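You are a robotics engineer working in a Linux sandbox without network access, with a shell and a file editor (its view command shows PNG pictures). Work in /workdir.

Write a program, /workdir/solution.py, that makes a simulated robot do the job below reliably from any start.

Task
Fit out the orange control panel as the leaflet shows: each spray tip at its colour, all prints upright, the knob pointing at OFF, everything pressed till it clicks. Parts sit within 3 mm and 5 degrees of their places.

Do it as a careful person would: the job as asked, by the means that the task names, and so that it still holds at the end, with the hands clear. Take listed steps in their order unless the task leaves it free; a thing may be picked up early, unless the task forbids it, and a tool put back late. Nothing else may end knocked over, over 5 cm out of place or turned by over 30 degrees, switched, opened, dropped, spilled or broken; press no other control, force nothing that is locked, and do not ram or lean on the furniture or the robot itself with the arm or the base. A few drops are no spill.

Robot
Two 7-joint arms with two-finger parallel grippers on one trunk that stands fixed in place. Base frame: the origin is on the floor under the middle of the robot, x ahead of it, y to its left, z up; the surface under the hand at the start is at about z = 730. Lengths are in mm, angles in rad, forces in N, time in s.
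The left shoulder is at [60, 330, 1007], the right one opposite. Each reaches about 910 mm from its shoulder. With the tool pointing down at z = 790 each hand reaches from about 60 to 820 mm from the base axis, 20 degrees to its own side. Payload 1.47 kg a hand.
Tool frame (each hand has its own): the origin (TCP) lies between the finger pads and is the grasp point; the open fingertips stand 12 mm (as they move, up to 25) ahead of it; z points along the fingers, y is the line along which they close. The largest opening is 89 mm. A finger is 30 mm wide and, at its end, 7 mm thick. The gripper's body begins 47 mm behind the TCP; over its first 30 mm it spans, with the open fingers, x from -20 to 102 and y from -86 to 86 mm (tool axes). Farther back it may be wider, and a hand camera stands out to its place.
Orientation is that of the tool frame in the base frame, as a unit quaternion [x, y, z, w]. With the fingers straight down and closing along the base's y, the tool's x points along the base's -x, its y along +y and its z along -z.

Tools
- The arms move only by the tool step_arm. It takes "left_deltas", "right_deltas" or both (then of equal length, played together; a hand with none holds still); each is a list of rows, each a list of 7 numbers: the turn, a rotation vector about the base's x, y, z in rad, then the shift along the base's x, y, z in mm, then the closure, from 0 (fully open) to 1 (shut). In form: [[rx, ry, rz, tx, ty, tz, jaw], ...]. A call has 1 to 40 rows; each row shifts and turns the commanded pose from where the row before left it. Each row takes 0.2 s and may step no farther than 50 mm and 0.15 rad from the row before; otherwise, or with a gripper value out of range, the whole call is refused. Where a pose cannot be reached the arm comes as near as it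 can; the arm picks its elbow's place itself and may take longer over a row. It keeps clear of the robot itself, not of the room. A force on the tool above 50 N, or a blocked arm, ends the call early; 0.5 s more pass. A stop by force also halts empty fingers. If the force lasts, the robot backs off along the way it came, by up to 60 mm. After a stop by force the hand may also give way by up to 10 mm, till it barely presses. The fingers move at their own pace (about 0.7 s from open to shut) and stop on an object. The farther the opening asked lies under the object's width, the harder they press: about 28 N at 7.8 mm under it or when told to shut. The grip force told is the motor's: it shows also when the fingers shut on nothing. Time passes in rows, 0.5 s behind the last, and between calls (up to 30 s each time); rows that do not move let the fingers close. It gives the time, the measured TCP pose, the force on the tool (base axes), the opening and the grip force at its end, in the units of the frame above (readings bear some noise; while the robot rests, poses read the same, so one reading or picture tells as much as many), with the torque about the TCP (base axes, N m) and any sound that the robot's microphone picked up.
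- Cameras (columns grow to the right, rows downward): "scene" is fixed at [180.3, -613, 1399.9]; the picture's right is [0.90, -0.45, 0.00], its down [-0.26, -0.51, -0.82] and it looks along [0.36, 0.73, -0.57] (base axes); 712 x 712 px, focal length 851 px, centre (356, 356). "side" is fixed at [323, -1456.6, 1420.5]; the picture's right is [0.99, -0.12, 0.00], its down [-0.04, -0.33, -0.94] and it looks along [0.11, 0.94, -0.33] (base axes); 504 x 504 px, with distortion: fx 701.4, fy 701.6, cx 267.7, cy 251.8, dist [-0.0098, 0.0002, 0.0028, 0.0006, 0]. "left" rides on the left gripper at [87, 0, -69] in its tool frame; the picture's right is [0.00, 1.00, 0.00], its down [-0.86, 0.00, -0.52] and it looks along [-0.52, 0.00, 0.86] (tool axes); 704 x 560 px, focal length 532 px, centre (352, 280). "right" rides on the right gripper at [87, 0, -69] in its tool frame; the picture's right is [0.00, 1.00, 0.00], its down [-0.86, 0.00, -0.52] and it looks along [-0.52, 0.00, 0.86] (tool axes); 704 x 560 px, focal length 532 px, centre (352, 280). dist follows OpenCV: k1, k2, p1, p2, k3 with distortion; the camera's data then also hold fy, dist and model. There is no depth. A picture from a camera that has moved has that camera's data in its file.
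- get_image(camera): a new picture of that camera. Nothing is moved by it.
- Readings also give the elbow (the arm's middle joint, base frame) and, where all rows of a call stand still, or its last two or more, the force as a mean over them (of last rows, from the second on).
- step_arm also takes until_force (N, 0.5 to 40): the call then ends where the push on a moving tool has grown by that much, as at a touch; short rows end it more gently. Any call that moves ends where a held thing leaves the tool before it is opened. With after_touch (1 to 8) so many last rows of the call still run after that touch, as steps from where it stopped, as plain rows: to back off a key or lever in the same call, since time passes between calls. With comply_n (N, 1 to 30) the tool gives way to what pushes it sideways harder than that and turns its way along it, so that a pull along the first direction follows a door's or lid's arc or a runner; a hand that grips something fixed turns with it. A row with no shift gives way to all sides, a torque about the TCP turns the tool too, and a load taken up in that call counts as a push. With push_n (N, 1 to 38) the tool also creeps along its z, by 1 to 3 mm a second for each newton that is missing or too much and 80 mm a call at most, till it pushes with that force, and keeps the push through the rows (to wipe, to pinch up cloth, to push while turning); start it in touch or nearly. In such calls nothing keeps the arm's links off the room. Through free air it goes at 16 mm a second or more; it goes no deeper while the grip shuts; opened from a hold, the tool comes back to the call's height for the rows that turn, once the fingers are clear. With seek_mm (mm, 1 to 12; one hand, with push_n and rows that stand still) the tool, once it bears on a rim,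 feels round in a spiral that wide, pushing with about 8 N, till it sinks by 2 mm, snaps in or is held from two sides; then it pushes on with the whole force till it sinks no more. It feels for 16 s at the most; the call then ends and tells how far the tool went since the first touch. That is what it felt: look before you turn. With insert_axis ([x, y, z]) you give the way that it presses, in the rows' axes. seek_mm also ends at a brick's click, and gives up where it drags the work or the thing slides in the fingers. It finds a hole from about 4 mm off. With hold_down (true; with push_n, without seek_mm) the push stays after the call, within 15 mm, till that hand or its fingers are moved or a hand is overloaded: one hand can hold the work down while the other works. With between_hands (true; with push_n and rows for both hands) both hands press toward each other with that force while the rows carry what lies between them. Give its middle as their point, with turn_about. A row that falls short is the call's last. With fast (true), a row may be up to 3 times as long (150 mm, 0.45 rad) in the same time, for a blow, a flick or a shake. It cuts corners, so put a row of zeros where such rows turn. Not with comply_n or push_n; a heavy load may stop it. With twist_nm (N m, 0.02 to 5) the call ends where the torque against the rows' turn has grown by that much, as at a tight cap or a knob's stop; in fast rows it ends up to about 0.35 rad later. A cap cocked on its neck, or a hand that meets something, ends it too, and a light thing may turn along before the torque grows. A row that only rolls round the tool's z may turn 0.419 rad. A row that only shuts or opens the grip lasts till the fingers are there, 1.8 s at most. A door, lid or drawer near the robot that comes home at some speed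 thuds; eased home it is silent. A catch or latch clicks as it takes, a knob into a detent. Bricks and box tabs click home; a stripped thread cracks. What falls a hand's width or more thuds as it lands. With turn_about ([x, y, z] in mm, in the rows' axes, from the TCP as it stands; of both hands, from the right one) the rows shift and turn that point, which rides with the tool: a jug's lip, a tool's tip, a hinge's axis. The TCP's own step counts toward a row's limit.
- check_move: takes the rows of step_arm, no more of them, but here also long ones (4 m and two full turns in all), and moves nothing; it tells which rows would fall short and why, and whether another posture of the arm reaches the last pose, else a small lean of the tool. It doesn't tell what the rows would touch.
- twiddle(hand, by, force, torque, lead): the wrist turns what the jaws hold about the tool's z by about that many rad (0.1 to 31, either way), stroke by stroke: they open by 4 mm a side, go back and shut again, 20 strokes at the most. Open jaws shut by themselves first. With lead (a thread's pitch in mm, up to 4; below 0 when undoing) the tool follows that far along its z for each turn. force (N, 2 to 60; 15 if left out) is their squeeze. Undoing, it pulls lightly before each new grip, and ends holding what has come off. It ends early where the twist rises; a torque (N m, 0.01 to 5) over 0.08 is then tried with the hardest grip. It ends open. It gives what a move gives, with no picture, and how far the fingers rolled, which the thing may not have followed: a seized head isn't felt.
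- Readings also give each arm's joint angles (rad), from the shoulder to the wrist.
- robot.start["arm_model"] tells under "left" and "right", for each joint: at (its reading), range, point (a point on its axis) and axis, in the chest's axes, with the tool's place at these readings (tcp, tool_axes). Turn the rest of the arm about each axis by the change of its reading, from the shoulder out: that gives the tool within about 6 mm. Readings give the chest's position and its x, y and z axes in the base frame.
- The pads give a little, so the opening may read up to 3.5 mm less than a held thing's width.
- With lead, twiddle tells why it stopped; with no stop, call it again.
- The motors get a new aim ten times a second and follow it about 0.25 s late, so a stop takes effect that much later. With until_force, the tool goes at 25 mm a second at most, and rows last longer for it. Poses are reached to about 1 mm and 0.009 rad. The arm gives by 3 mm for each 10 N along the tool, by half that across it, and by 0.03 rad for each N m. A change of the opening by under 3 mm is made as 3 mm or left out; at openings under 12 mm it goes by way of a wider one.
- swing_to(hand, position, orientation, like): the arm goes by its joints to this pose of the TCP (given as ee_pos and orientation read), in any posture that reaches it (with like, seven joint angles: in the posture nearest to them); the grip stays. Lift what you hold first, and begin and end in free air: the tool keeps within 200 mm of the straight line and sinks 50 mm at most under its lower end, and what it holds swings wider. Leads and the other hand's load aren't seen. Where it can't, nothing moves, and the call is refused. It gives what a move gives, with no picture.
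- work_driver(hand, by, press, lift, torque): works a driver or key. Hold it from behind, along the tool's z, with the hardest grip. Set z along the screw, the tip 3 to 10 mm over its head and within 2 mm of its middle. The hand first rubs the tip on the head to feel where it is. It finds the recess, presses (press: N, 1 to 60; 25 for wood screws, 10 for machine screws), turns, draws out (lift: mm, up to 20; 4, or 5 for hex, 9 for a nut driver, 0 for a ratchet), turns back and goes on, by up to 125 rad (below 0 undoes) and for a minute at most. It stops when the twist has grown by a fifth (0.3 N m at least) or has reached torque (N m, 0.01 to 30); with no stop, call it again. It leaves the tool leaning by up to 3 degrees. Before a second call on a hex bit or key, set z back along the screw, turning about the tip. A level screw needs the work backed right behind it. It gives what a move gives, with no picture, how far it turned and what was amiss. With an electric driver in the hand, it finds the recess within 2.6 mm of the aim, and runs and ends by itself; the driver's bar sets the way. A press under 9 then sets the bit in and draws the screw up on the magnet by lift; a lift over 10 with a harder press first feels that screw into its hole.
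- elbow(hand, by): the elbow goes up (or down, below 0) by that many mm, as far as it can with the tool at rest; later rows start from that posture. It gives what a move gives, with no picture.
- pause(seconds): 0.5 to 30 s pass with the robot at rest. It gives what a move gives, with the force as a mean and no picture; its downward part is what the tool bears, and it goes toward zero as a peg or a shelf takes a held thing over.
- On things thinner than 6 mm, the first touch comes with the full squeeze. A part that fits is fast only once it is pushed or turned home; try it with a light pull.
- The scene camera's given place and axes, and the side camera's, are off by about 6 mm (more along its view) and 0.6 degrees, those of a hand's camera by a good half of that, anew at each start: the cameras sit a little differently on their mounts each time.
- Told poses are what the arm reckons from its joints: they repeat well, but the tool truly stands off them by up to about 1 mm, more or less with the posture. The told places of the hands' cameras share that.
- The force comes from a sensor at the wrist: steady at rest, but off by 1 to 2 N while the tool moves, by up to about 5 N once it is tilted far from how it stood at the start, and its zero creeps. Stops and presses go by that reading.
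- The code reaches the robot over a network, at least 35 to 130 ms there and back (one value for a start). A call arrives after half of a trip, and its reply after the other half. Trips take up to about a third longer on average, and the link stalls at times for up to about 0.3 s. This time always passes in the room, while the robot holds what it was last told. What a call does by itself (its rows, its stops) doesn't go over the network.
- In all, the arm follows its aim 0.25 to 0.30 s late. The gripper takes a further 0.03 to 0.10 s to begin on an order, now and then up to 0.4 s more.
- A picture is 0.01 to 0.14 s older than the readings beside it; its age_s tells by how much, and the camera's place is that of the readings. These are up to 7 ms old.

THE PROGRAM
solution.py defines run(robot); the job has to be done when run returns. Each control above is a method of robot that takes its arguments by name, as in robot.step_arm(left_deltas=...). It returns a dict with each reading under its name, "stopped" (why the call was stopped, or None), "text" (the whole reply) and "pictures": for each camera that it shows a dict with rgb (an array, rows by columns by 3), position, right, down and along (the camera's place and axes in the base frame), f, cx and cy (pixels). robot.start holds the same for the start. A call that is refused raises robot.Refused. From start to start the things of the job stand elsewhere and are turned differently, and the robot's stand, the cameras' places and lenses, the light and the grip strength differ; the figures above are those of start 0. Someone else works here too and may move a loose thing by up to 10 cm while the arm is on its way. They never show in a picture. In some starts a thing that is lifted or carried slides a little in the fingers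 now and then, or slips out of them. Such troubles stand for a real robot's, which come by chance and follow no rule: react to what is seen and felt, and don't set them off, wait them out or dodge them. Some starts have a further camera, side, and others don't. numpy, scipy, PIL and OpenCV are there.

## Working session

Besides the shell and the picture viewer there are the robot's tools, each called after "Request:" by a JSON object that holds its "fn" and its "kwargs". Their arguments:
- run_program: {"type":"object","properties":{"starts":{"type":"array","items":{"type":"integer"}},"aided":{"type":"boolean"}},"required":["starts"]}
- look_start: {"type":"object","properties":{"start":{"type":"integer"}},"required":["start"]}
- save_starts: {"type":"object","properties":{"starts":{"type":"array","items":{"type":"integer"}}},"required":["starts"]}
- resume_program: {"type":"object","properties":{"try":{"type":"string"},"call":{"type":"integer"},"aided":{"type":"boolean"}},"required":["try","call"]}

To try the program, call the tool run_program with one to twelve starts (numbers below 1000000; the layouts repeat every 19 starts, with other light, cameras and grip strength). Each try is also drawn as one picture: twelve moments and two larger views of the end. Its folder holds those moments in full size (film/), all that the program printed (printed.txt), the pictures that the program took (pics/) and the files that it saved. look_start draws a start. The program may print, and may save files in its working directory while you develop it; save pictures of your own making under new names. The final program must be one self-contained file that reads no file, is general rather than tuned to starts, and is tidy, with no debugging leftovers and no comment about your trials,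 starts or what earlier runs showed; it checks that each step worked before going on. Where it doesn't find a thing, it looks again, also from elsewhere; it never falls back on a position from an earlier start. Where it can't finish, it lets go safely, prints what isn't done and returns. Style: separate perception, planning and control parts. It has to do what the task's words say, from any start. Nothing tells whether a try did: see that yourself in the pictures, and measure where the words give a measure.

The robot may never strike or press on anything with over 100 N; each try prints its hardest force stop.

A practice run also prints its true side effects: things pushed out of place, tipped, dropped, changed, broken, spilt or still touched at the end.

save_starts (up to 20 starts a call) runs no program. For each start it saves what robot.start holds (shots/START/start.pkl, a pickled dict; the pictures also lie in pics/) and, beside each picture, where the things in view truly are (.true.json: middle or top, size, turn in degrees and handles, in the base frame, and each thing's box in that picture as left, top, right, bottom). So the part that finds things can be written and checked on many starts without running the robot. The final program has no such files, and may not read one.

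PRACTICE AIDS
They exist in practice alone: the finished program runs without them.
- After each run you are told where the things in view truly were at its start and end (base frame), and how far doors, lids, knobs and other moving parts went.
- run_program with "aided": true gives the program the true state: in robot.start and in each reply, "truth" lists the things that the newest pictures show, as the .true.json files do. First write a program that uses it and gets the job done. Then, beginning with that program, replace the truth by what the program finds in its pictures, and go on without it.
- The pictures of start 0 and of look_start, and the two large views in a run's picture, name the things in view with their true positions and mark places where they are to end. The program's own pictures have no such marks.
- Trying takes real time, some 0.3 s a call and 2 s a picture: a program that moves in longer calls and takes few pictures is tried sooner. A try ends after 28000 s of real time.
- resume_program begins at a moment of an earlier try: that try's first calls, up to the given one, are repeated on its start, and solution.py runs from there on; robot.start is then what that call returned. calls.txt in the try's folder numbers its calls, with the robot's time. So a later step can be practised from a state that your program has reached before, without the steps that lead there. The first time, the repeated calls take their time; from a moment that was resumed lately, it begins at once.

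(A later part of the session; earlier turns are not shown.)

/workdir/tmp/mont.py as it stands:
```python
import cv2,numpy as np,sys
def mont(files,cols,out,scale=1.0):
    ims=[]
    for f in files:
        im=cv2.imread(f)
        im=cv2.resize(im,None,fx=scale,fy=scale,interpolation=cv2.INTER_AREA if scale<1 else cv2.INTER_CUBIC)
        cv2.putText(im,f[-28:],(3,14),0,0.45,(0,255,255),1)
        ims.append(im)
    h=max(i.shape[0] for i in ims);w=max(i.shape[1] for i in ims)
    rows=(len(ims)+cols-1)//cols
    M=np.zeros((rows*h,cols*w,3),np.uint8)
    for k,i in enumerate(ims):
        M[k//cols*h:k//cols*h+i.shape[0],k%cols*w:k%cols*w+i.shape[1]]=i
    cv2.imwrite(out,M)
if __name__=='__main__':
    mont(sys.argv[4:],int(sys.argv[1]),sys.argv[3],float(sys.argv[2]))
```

```bash
cd /workdir; ls runs/003_start0 runs/003_start0/pics | tr '\n' ' '; grep -v -E "chest|elbow" runs/003_start0/printed.txt | cut -c1-900
```

```text
runs/003_start0: calls.txt film film.png log.pkl pics printed.txt solution.py  runs/003_start0/pics: 000_left.json 000_left.png 000_right.json 000_right.png 000_scene.json 000_scene.png 000_side.json 000_side.png 008_left.json 008_left.png 012_left.json 012_left.png 013_right.json 013_right.png 017_left.json 017_left.png 023_left.json 023_left.png 024_right.json 024_right.png 027_left.json 027_left.png 028_right.json 028_right.png 031_left.json 031_left.png 032_right.json 032_right.png 036_left.json 036_left.png 037_right.json 037_right.png 040_left.json 040_left.png 041_right.json 041_right.png 045_left.json 045_left.png 051_left.json 051_left.png 054_left.json 054_left.png 058_left.json 058_left.png 061_left.json 061_left.png 081_right.json 081_right.png 085_right.json 085_right.png 088_right.json 088_right.png {'stopped': None, 'text': 'right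 hand would fall short: row 1, 2, 3 (row 1: the arm is stretched; short by 205.0 mm and 0.0 rad; another posture of the arm reaches the last pose)', 'right hand would fall short': 'row 1, 2, 3 (row 1: the arm is stretched; short by 205.0 mm and 0.0 rad; another posture of the arm reaches the last pose)', 'pictures': {}}
{'stopped': None, 'text': 'every row is in reach', 'every row is in reach': '', 'pictures': {}}
time: 4.9
left_ee_pos: [449.7, 149.0, 1122.2]
left_orientation: [0.653, 0.655, -0.267, 0.269]
left_wrist_force: [0.0, 0.6, 0.8]
left_torque: [-0.01, -0.01, 0.0]
left_opening: 88.8
left_gripper_force: 0.0
left_joint angles: [-0.48, -0.335, 0.428, 2.073, 0.916, 1.499, 1.365]
right_ee_pos: [450.2, -60.1, 959.9]
right_orientation: [0.0, 1.0, 0.0, 0.0]
right_wrist_force: [0.0, 0.1, 0.0]
right_torque: [-0.01, 0.01, 0.0]
right_opening: 88.8
right_gripper_force: 0.0
right_joint angles: [0.337, 0.024, 0.272, 2.033, -0.009, 1.084, -2.531]
left joints allow a turn about the tool's z of: [4.538, -1.745]
22.8
time: 15.3
left_ee_pos: [457.7, 22.4, 1034.7]
left_orientation: [0.653, 0.655, -0.266, 0.272]
left_wrist_force: [8.4, 12.0, 10.6]
left_mean force: [12.09, 12.24, 10.13]
left_torque: [0.15, 0.2, -0.37]
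left_opening: 81.7
left_gripper_force: 0.1
left_joint angles: [-0.391, -0.197, 0.74, 2.182, 1.037, 1.054, 1.407]
right_ee_pos: [445.5, -65.8, 951.0]
right_orientation: [0.697, 0.717, -0.001, 0.005]
right_wrist_force: [-8.4, -11.3, -9.9]
right_mean force: [-12.3, -11.6, -9.31]
right_torque: [-0.08, -0.78, 0.96]
right_opening: 22.8
right_gripper_force: 0.0
right_joint angles: [0.349, 0.009, 0.257, 2.079, -0.017, 1.052, -0.983]
right joints allow a turn about the tool's z of: [4.014, -2.094]
0.75 22.8
1.0 0.0
0.6 36.1
0.3 62.1
0.0 88.8
er_force: 0.1
right_joint angles: [0.311, -0.466, -0.194, 2.412, -0.091, 1.189, -2.969]
left joints allow a turn about the tool's z of: [6.109, 0.0]
gripper_force: 0.0
right_joint angles: [0.311, -0.466, -0.194, 2.412, -0.091, 1.189, -2.969]
left joints allow a turn about the tool's z of: [5.934, -0.175]
ht_gripper_force: 0.1
right_joint angles: [0.311, -0.466, -0.194, 2.412, -0.091, 1.189, -2.969]
left joints allow a turn about the tool's z of: [5.934, 0.0]
 88.8
right_gripper_force: 0.1
right_joint angles: [0.312, -0.464, -0.194, 2.41, -0.091, 1.19, -2.969]
left joints allow a turn about the tool's z of: [6.109, 0.0]
time: 48.2
left_ee_pos: [619.6, 199.8, 788.1]
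left_orientation: [0.0, 1.0, 0.0, 0.0]
left_wrist_force: [-0.5, 0.0, 0.8]
left_torque: [0.03, -0.01, 0.0]
left_opening: 0.0
left_gripper_force: 22.0
left_joint angles: [-1.939, -1.604, 1.473, 1.686, 1.593, 1.67, 2.66]
right_ee_pos: [399.3, -299.7, 989.7]
right_orientation: [0.0, 1.0, 0.001, 0.0]
right_wrist_force: [0.1, 0.1, -0.1]
right_torque: [-0.01, 0.02, 0.0]
right_opening: 88.8
right_gripper_force: 0.0
right_joint angles: [0.311, -0.466, -0.194, 2.41, -0.091, 1.19, -2.969]
left joints allow a turn about the tool's z of: [5.76, -0.349]
stopped in row 2 (left hand): the force on the tool changed by as much as was asked; the commanded pose now lies on the row's line, as far along as the tool got
time: 49.0
left_ee_pos: [619.7, 199.8, 788.1]
left_orientation: [0.0, 1.0, 0.0, 0.0]
left_wrist_force: [-0.4, -0.2, 0.4]
left_mean force: [-0.44, -0.12, 0.48]
left_torque: [0.02, -0.03, 0.01]
left_opening: 0.0
left_gripper_force: 18.8
left_joint angles: [-1.939, -1.604, 1.473, 1.688, 1.593, 1.67, 2.66]
right_ee_pos: [399.4, -299.7, 989.7]
right_orientation: [0.0, 1.0, 0.001, 0.0]
right_wrist_force: [0.1, 0.0, -0.1]
right_mean force: [0.05, 0.0, -0.13]
right_torque: [0.0, 0.02, -0.01]
right_opening: 88.8
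right_gripper_force: 0.1
right_joint angles: [0.311, -0.466, -0.194, 2.41, -0.091, 1.19, -2.969]
left joints allow a turn about the tool's z of: [5.76, -0.349]
time: 54.3
left_ee_pos: [400.4, 220.2, 754.2]
left_orientation: [0.0, 1.0, 0.0, 0.0]
left_wrist_force: [-0.7, 0.0, 0.7]
left_torque: [0.0, -0.03, 0.01]
left_opening: 0.0
left_gripper_force: 19.7
left_joint angles: [-1.248, -1.642, 1.576, 2.525, 1.618, 1.627, 2.512]
right_ee_pos: [399.3, -299.7, 989.7]
right_orientation: [0.0, 1.0, 0.001, 0.0]
right_wrist_force: [0.0, 0.1, -0.1]
right_torque: [-0.01, 0.0, 0.01]
right_opening: 88.8
right_gripper_force: 0.0
right_joint angles: [0.311, -0.466, -0.194, 2.41, -0.091, 1.19, -2.969]
left joints allow a turn about the tool's z of: [5.585, -0.524]
stopped in row 1 (left hand): the force on the tool changed by as much as was asked; the commanded pose now lies on the row's line, as far along as the tool got
time: 55.1
left_ee_pos: [400.4, 220.4, 754.2]
left_orientation: [0.0, 1.0, 0.0, 0.0]
left_wrist_force: [-0.6, -0.1, 0.2]
left_mean force: [-0.45, -0.1, 0.29]
left_torque: [-0.01, -0.07, 0.01]
left_opening: 0.0
left_gripper_force: 19.6
left_joint angles: [-1.248, -1.642, 1.576, 2.525, 1.618, 1.625, 2.512]
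right_ee_pos: [399.4, -299.7, 989.7]
right_orientation: [0.0, 1.0, 0.001, 0.0]
right_wrist_force: [0.0, 0.2, 0.0]
right_mean force: [-0.03, 0.13, -0.08]
right_torque: [-0.02, 0.0, 0.01]
right_opening: 88.8
right_gripper_force: 0.1
right_joint angles: [0.311, -0.466, -0.194, 2.41, -0.091, 1.19, -2.969]
left joints allow a turn about the tool's z of: [5.585, -0.524]
time: 64.3
left_ee_pos: [399.8, 348.4, 989.5]
left_orientation: [0.0, 1.0, 0.001, 0.0]
left_wrist_force: [-0.2, -0.1, -0.2]
left_torque: [0.02, -0.03, 0.0]
left_opening: 88.8
left_gripper_force: 0.0
left_joint angles: [-1.663, -1.349, 0.953, 2.306, 0.972, 1.845, 2.157]
right_ee_pos: [562.1, -85.5, 770.1]
right_orientation: [0.001, 1.0, 0.001, 0.0]
right_wrist_force: [-0.2, -0.2, 1.0]
right_torque: [-0.01, 0.02, 0.0]
right_opening: 0.0
right_gripper_force: 22.7
right_joint angles: [0.459, 0.564, -0.007, 1.869, 0.009, 0.707, -2.693]
right joints allow a turn about the tool's z of: [6.283, -1.047]
stopped in row 2 (right hand): the force on the tool changed by as much as was asked; the commanded pose now lies on the row's line, as far along as the tool got
```

```bash
cd /workdir; python3 tmp/mont.py 3 0.85 tmp/m1.jpg runs/003_start0/pics/{008_left,012_left,017_left,013_right,027_left,045_left}.png;python3 tmp/mont.py 3 0.85 tmp/m2.jpg runs/003_start0/pics/{051_left,054_left,058_left,081_right,085_right,088_right}.png
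```

```text
(no output)
```

View /workdir/tmp/m1.jpg

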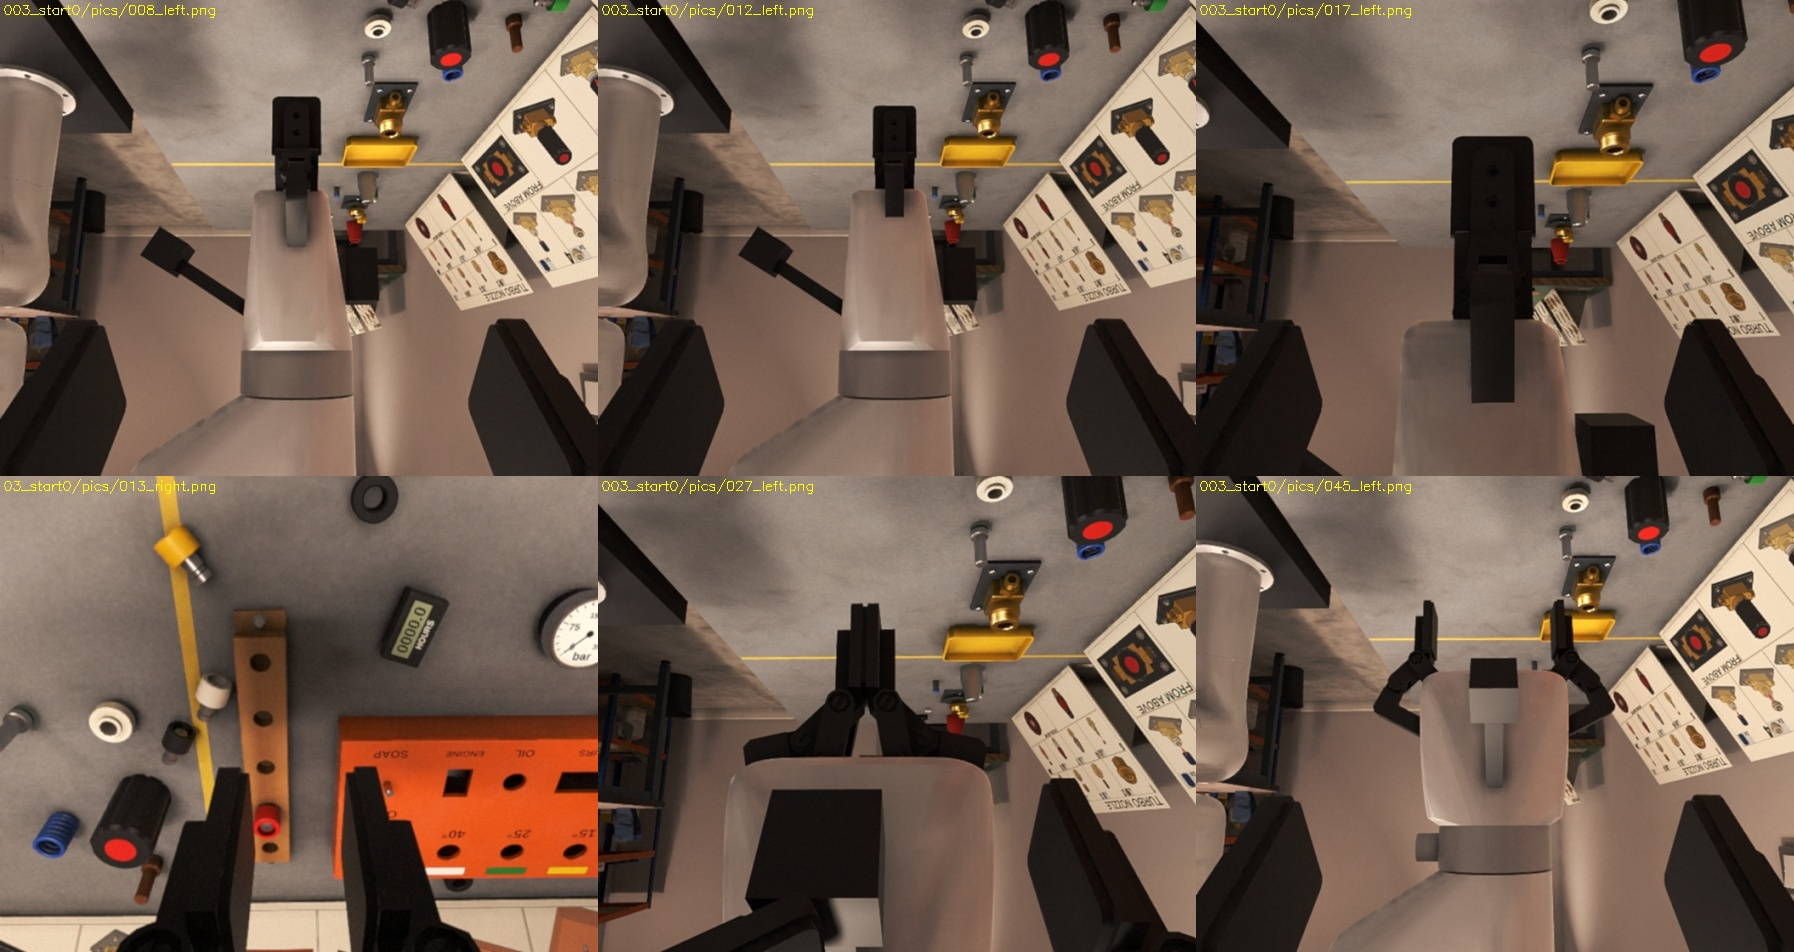

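View /workdir/tmp/m2.jpg

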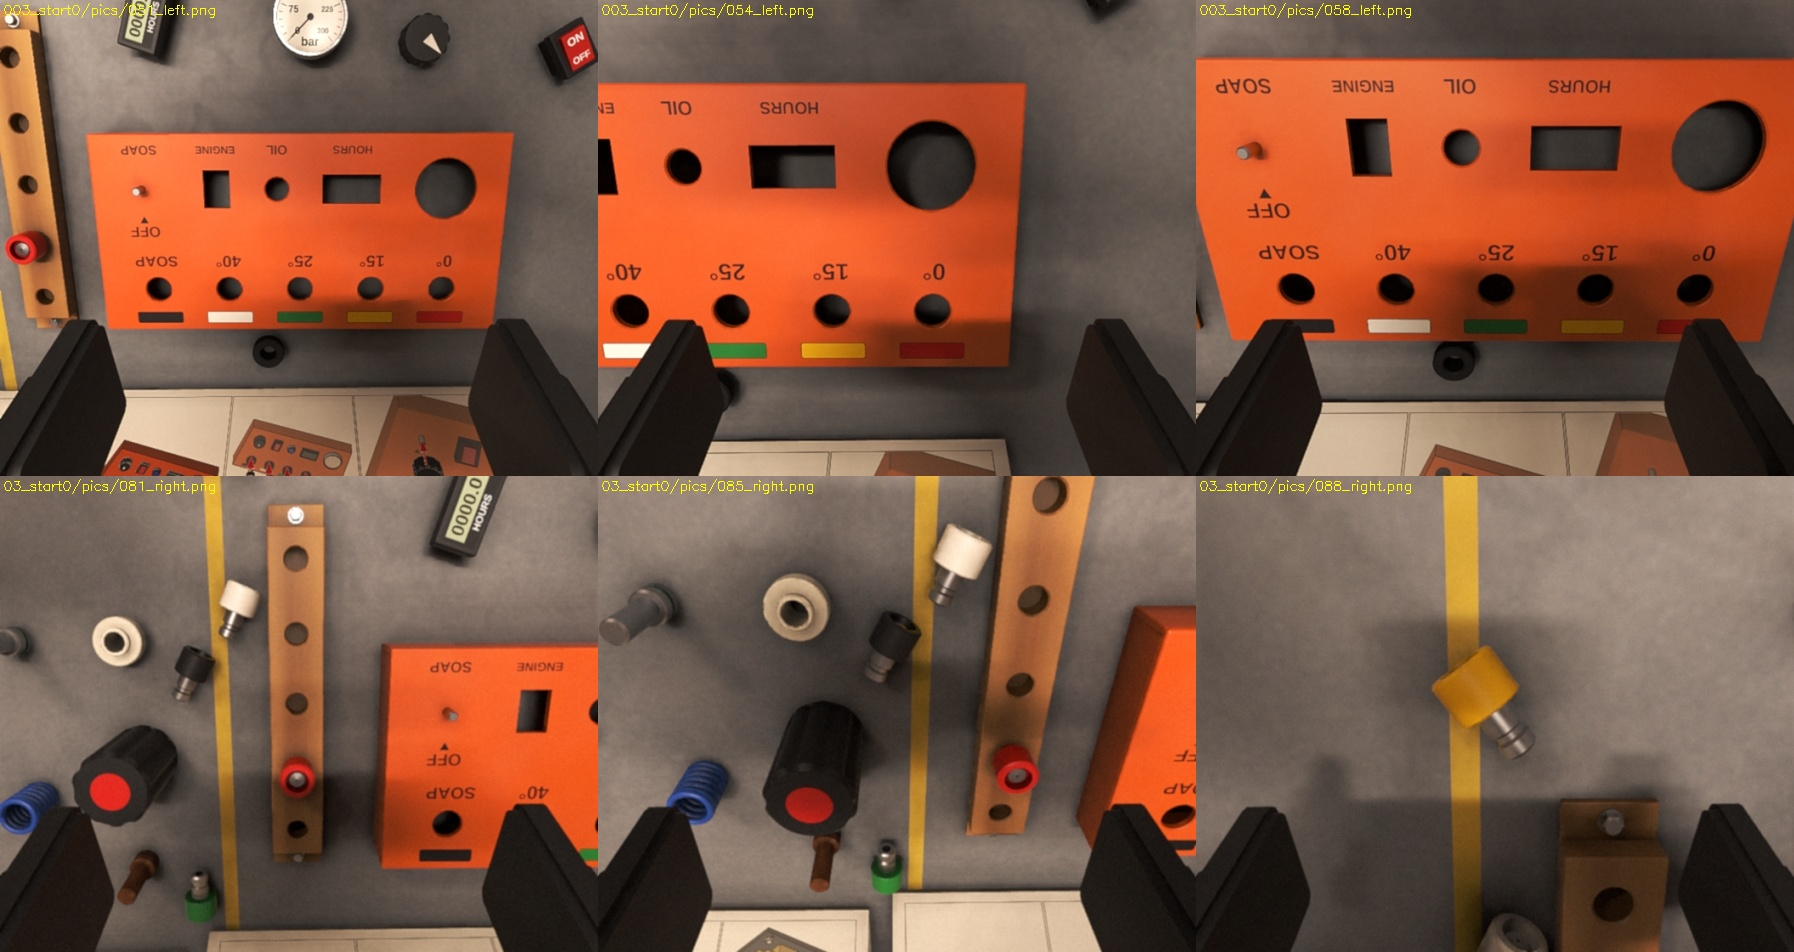

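```bash
cd /workdir; cat > dev/tools.py <<'E'
import numpy as np, cv2, json
def load(f):
    j=json.load(open(f[:-4]+'.json')); j['rgb']=cv2.imread(f)[:,:,::-1].copy()
    for k in ('position','right','down','along'): j[k]=np.array(j[k],float)
    return j
def proj(c,P):
    d=np.asarray(P,float)-c['position']; z=d@c['along']
    return np.stack([c['cx']+c['f']*(d@c['right'])/z,c['cy']+c['f']*(d@c['down'])/z],-1)
def rect(c,o,ex,ey,xr,yr,s,grid=10,gamma=1.0):
    xs=np.arange(xr[0],xr[1],1/s); ys=np.arange(yr[1],yr[0],-1/s)
    P=np.asarray(o,float)+xs[None,:,None]*np.asarray(ex,float)+ys[:,None,None]*np.asarray(ey,float)
    uv=proj(c,P).astype(np.float32)-0.5
    src=(255*(c['rgb'][:,:,::-1]/255.)**gamma).astype(np.uint8)
    im=cv2.remap(src,uv[...,0],uv[...,1],cv2.INTER_CUBIC)
    if grid:
        ov=im.copy()
        for x in range(int(np.ceil(xr[0]/grid))*grid,int(xr[1]),grid):
            u=int(round((x-xr[0])*s)); cv2.line(ov,(u,0),(u,im.shape[0]),(0,255,0),1); 
        for y in range(int(np.ceil(yr[0]/grid))*grid,int(yr[1]),grid):
            v=int(round((yr[1]-y)*s)); cv2.line(ov,(0,v),(im.shape[1],v),(0,255,0),1)
        im=cv2.addWeighted(im,0.75,ov,0.25,0)
        for x in range(int(np.ceil(xr[0]/grid))*grid,int(xr[1]),grid): cv2.putText(im,str(x),(int((x-xr[0])*s)+1,10),0,0.35,(0,255,255),1)
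        for y in range(int(np.ceil(yr[0]/grid))*grid,int(yr[1]),grid): cv2.putText(im,str(y),(1,int((yr[1]-y)*s)-1),0,0.35,(0,255,255),1)
    return im
E
python3 - <<'E'
import sys; sys.path.insert(0,'dev')
from tools import *
import pickle
from scipy.spatial.transform import Rotation as Rot
log=pickle.load(open('runs/003_start0/log.pkl','rb'))
for l in log[:]:
    c=list(l[7].values())[0]; 
    p,R=(l[4],l[5]) if l[0]=='left' else (l[1],l[2])
    print(l[0],np.round(R.T@(np.array(c['position'])-p),2),np.round(R.T@c['along'],4),np.round(R.T@c['right'],4),c['f'])
c=load('runs/003_start0/pics/051_left.png')
cv2.imwrite('tmp/m1.jpg',rect(c,[620,115,764],[0,-1,0],[1,0,0],(-155,155),(-80,80),5))
c=load('runs/003_start0/pics/012_left.png')
a=rect(c,[450.2,-60,959.9],[-1,0,0],[0,0,-1],(-70,120),(-190,40),4,gamma=0.6)
l=log[-8]; c=list(l[7].values())[0]; print(l[1],l[3])
c=load('runs/003_start0/pics/045_left.png')
b=rect(c,[450.2,-60,959.9],[-1,0,0],[0,0,-1],(-100,100),(-190,40),4,gamma=0.6)
cv2.imwrite('tmp/m2.jpg',np.hstack([a,b]))
E
```

```text
left [ 8.570e+01 -1.000e-02 -7.036e+01] [-5.154e-01  2.000e-04  8.569e-01] [-4.e-04  1.e+00 -4.e-04] 531.8
left [ 8.570e+01 -1.000e-02 -7.036e+01] [-5.152e-01  2.000e-04  8.570e-01] [-5.e-04  1.e+00 -4.e-04] 531.8
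right [ 86.3   0.4 -68.6] [-5.178e-01  7.000e-04  8.555e-01] [ 1.2e-03  1.0e+00 -2.0e-04] 531.8
left [ 85.58  -0.61 -70.09] [-5.164e-01  5.000e-04  8.564e-01] [-5.e-04  1.e+00 -1.e-03] 531.8
left [ 86.96   7.22 -81.17] [-0.5137  0.0074  0.858 ] [ 3.0e-04  1.0e+00 -8.3e-03] 531.8
right [ 87.24   0.62 -68.37] [-0.5171  0.0011  0.8559] [-6.0e-04  1.0e+00 -1.7e-03] 531.8
left [ 87.03   7.12 -81.1 ] [-0.5134  0.0073  0.858 ] [ 3.0e-04  1.0e+00 -8.2e-03] 531.8
right [ 87.05   0.51 -68.42] [-0.5161  0.0021  0.8565] [ 0.0012  1.0001 -0.0018] 531.8
left [ 87.03   6.92 -81.1 ] [-0.5133  0.0073  0.8582] [ 5.0e-04  1.0e+00 -8.1e-03] 531.8
right [ 87.16   0.36 -68.45] [-0.5167  0.0024  0.8562] [ 0.0011  1.     -0.0021] 531.8
left [ 86.89   6.92 -80.95] [-0.513   0.0073  0.8584] [-1.0e-04  1.0e+00 -8.5e-03] 531.8
right [ 86.85   0.47 -68.54] [-0.5153  0.003   0.8571] [ 0.0024  1.     -0.0022] 531.8
left [ 86.96   6.72 -80.88] [-0.5128  0.0073  0.8585] [-0.      1.     -0.0084] 531.8
right [ 87.05   0.62 -68.56] [-0.5166  0.0028  0.8562] [ 0.0019  1.0001 -0.0021] 531.8
left [ 85.47  -0.66 -70.06] [-0.516   0.0019  0.8566] [ 0.0014  1.     -0.0013] 531.8
left [ 8.751e+01 -7.000e-02 -7.034e+01] [-0.5185  0.0009  0.8551] [ 1.3e-03  1.0e+00 -4.0e-04] 531.8
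left [ 87.57  -0.13 -70.53] [-5.189e-01 -1.000e-04  8.549e-01] [-2.e-04  1.e+00  0.e+00] 531.8
left [ 87.32  -0.28 -70.43] [-0.5183  0.0019  0.8552] [ 8.0e-04  1.0e+00 -1.7e-03] 531.8
left [ 87.36  -0.34 -70.67] [-0.5173  0.002   0.8558] [ 0.0014  1.     -0.0014] 531.8
right [ 85.94   0.   -68.35] [-5.178e-01  4.000e-04  8.556e-01] [1.5e-03 1.0e+00 5.0e-04] 531.8
right [ 85.86   0.38 -68.47] [-0.5176  0.      0.8556] [-3.e-04  1.e+00 -2.e-04] 531.8
right [ 85.92   0.59 -68.95] [-0.5172  0.0009  0.8558] [ 2.0e-04  1.0e+00 -1.1e-03] 531.8
[445.9 -66.  951.2] 88.8
```

View /workdir/tmp/m1.jpg

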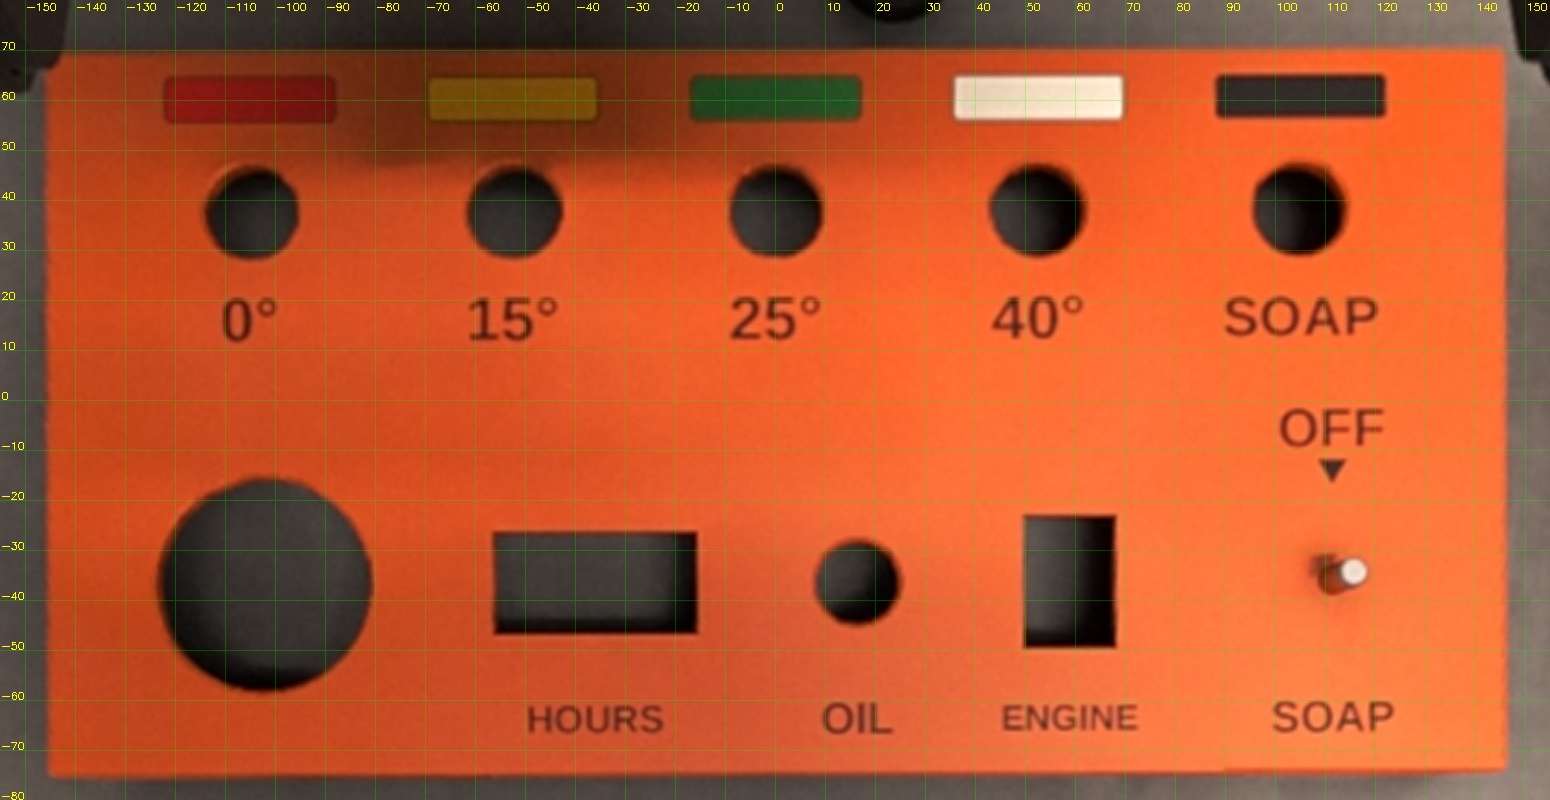

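View /workdir/tmp/m2.jpg

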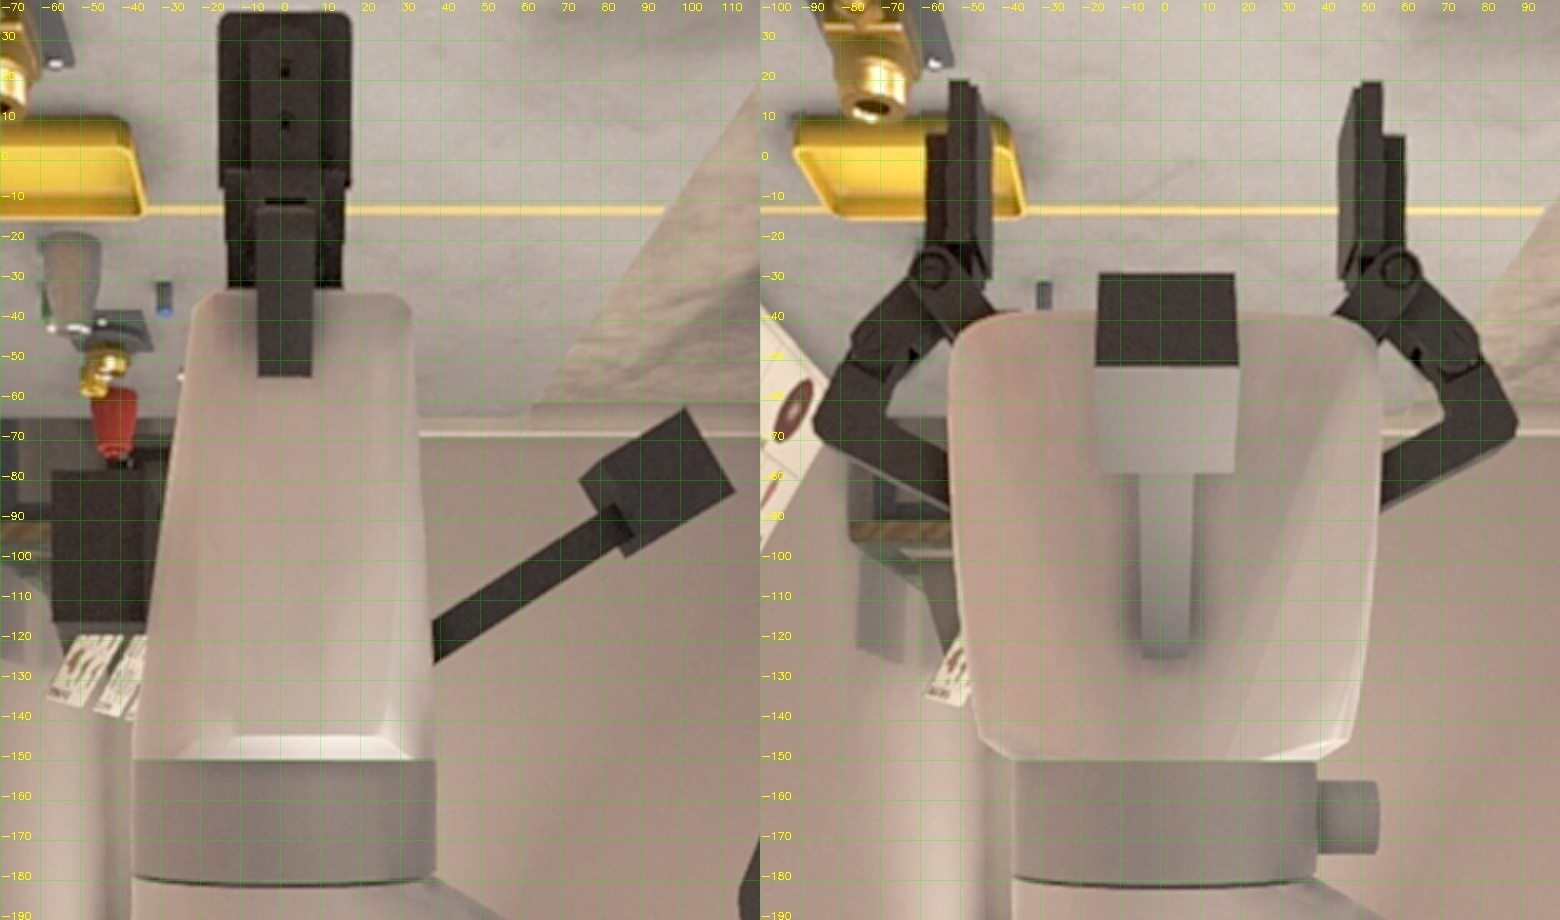

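```bash
cd /workdir; python3 - <<'E'
import sys; sys.path.insert(0,'dev')
from tools import *
import pickle
from scipy.spatial.transform import Rotation as Rot
np.set_printoptions(suppress=True,linewidth=200)
crops=[]
for s in range(19):
    d=pickle.load(open(f'shots/{s}/start.pkl','rb'))
    out=[]
    for h in ('left','right'):
        c=d['pictures'][h]; p=np.array(d[h+'_ee_pos']); R=Rot.from_quat(d[h+'_orientation']).as_matrix()
        out+= [np.round(R.T@(c['position']-p),1),np.round(R.T@c['along'],3),c['f'],c['cx'],c['rgb'].shape[:2],p]
        crops.append(c['rgb'][350:560,:,::-1])
    print(s,*out, d['chest position'], list(d['pictures']))
M=np.vstack([np.hstack(crops[i:i+2]) for i in range(0,12,2)])
cv2.imwrite('tmp/m1.jpg',M)
E
```

```text
0 [ 87.4  -0.6 -70.1] [-0.519  0.002  0.855] 531.8 352.0 (560, 704) [479.5 385.9 991.8] [ 86.3   0.5 -68.2] [-0.518  0.001  0.855] 531.8 352.0 (560, 704) [461.6 -35.  990. ] [0.1, -0.0, 1007.0] ['scene', 'right', 'left', 'side']
1 [ 87.3  -0.3 -70.5] [-0.518 -0.     0.856] 531.8 352.0 (560, 704) [ 379.7  426.8 1095.2] [ 86.2   0.9 -68.3] [-0.518 -0.     0.855] 531.8 352.0 (560, 704) [ 497.4   22.9 1055.1] [-0.2, 0.0, 1007.1] ['scene', 'right', 'left', 'side']
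2 [ 85.9   0.4 -70.4] [-0.516 -0.     0.856] 531.8 352.0 (560, 704) [ 410.1  305.4 1030.1] [ 87.2  -0.3 -68.7] [-0.516 -0.     0.856] 531.8 352.0 (560, 704) [ 383.8  -79.  1094.7] [-0.0, -0.2, 1007.0] ['scene', 'right', 'left', 'side']
3 [ 87.2   0.2 -70.4] [-0.517  0.     0.856] 531.8 352.0 (560, 704) [ 438.8  303.8 1005.3] [ 85.9   0.3 -68.3] [-0.518  0.     0.855] 531.8 352.0 (560, 704) [ 383.3  -79.  1085.5] [-0.1, -0.2, 1006.9] ['scene', 'right', 'left', 'side']
4 [ 86.6   0.8 -70.3] [-0.517  0.001  0.856] 531.8 352.0 (560, 704) [ 454.4  373.8 1064.7] [ 86.8  -0.6 -68.3] [-0.516  0.     0.856] 531.8 352.0 (560, 704) [ 387.8  -54.7 1085.3] [0.0, -0.1, 1007.0] ['scene', 'right', 'left', 'side']
5 [ 86.3   0.3 -70.5] [-0.517 -0.002  0.856] 531.8 352.0 (560, 704) [470.2 253.6 988.3] [ 86.9  -0.5 -68.9] [-0.516 -0.001  0.856] 531.8 352.0 (560, 704) [ 446.9 -121.2  989.1] [0.1, 0.0, 1007.0] ['scene', 'right', 'left', 'side']
6 [ 86.6  -0.9 -70.7] [-0.516  0.     0.856] 531.8 352.0 (560, 704) [ 385.4  257.1 1055.4] [ 87.1   0.3 -68.3] [-0.516 -0.     0.857] 531.8 352.0 (560, 704) [ 461.8  -28.7 1054.9] [0.1, 0.0, 1006.7] ['scene', 'right', 'left', 'side']
7 [ 89.2  -0.7 -69.2] [-0.517  0.     0.856] 531.8 352.0 (560, 704) [ 432.7  473.2 1032.8] [ 86.3   0.7 -68.1] [-0.516 -0.001  0.856] 531.8 352.0 (560, 704) [ 389.5  -41.4 1050.4] [-0.2, 0.1, 1007.0] ['scene', 'right', 'left', 'side']
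8 [ 87.2   0.5 -70.2] [-0.519  0.002  0.855] 531.8 352.0 (560, 704) [ 429.1  316.6 1023.8] [ 86.3  -0.6 -68.8] [-0.518  0.002  0.856] 531.8 352.0 (560, 704) [ 509.9  -49.1 1021.7] [0.1, -0.3, 1007.0] ['scene', 'right', 'left', 'side']
9 [ 87.1  -0.2 -70.5] [-0.518 -0.001  0.855] 531.8 352.0 (560, 704) [ 523.1  408.  1053.6] [ 86.2   0.3 -68.4] [-0.518  0.     0.855] 531.8 352.0 (560, 704) [ 462.3  -29.6 1013.7] [0.0, -0.0, 1006.9] ['scene', 'right', 'left', 'side']
10 [ 87.1   0.9 -70.7] [-0.518 -0.002  0.856] 531.8 352.0 (560, 704) [ 418.3  264.3 1015.5] [ 86.3  -0.6 -68.4] [-0.518 -0.001  0.856] 531.8 352.0 (560, 704) [ 390.5  -28.3 1045.9] [-0.1, -0.1, 1007.0] ['scene', 'right', 'left', 'side']
11 [ 86.5   0.9 -70.4] [-0.518 -0.     0.855] 531.8 352.0 (560, 704) [ 381.1  262.4 1075. ] [ 86.7  -0.5 -68.4] [-0.518  0.     0.856] 531.8 352.0 (560, 704) [ 372.1 -121.1 1077.8] [0.0, -0.1, 1007.0] ['scene', 'right', 'left', 'side']
12 [ 87.   -0.4 -70.5] [-0.518 -0.001  0.856] 531.8 352.0 (560, 704) [ 465.7  394.2 1065.3] [ 86.5   0.5 -68.3] [-0.517 -0.003  0.856] 531.8 352.0 (560, 704) [ 389.1  -47.5 1059.3] [0.2, 0.1, 1007.1] ['scene', 'right', 'left', 'side']
13 [ 86.1   0.7 -70.6] [-0.517  0.001  0.856] 531.8 352.0 (560, 704) [ 456.4  378.5 1087.6] [ 87.2  -0.5 -68.5] [-0.517  0.001  0.856] 531.8 352.0 (560, 704) [ 456.2  -79.4 1031.5] [0.2, 0.1, 1006.8] ['scene', 'right', 'left', 'side']
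14 [ 86.1  -0.1 -70.5] [-0.518  0.     0.855] 531.8 352.0 (560, 704) [ 444.7  295.8 1025.5] [ 87.    0.1 -68.5] [-0.518 -0.001  0.855] 531.8 352.0 (560, 704) [ 447.4 -118.4 1052.1] [0.2, 0.2, 1007.1] ['scene', 'right', 'left', 'side']
15 [ 87.2   0.3 -70.1] [-0.518  0.001  0.856] 531.8 352.0 (560, 704) [ 497.5  375.3 1008.8] [ 86.2   0.2 -68.6] [-0.516  0.002  0.856] 531.8 352.0 (560, 704) [ 490.6 -101.2 1050.4] [0.2, 0.0, 1007.0] ['scene', 'right', 'left', 'side']
16 [ 86.2   0.  -70.6] [-0.519 -0.     0.855] 531.8 352.0 (560, 704) [ 477.6  320.7 1067.7] [ 87.1   0.2 -68.4] [-0.518 -0.001  0.855] 531.8 352.0 (560, 704) [ 372.1 -122.  1081.9] [0.1, -0.1, 1007.0] ['scene', 'right', 'left', 'side']
17 [ 85.9  -0.1 -70. ] [-0.517  0.001  0.856] 531.8 352.0 (560, 704) [ 490.9  424.5 1088.6] [ 87.    0.2 -68.6] [-0.516  0.001  0.857] 531.8 352.0 (560, 704) [ 387.7  -55.2 1052.8] [-0.1, 0.1, 1007.0] ['scene', 'right', 'left', 'side']
18 [ 86.8   1.1 -70.6] [-0.517 -0.001  0.856] 531.8 352.0 (560, 704) [ 482.9  379.3 1001.9] [ 86.7  -0.6 -68.3] [-0.516 -0.001  0.857] 531.8 352.0 (560, 704) [ 381.2  -88.4 1061.2] [-0.1, 0.0, 1007.0] ['scene', 'right', 'left', 'side']
```

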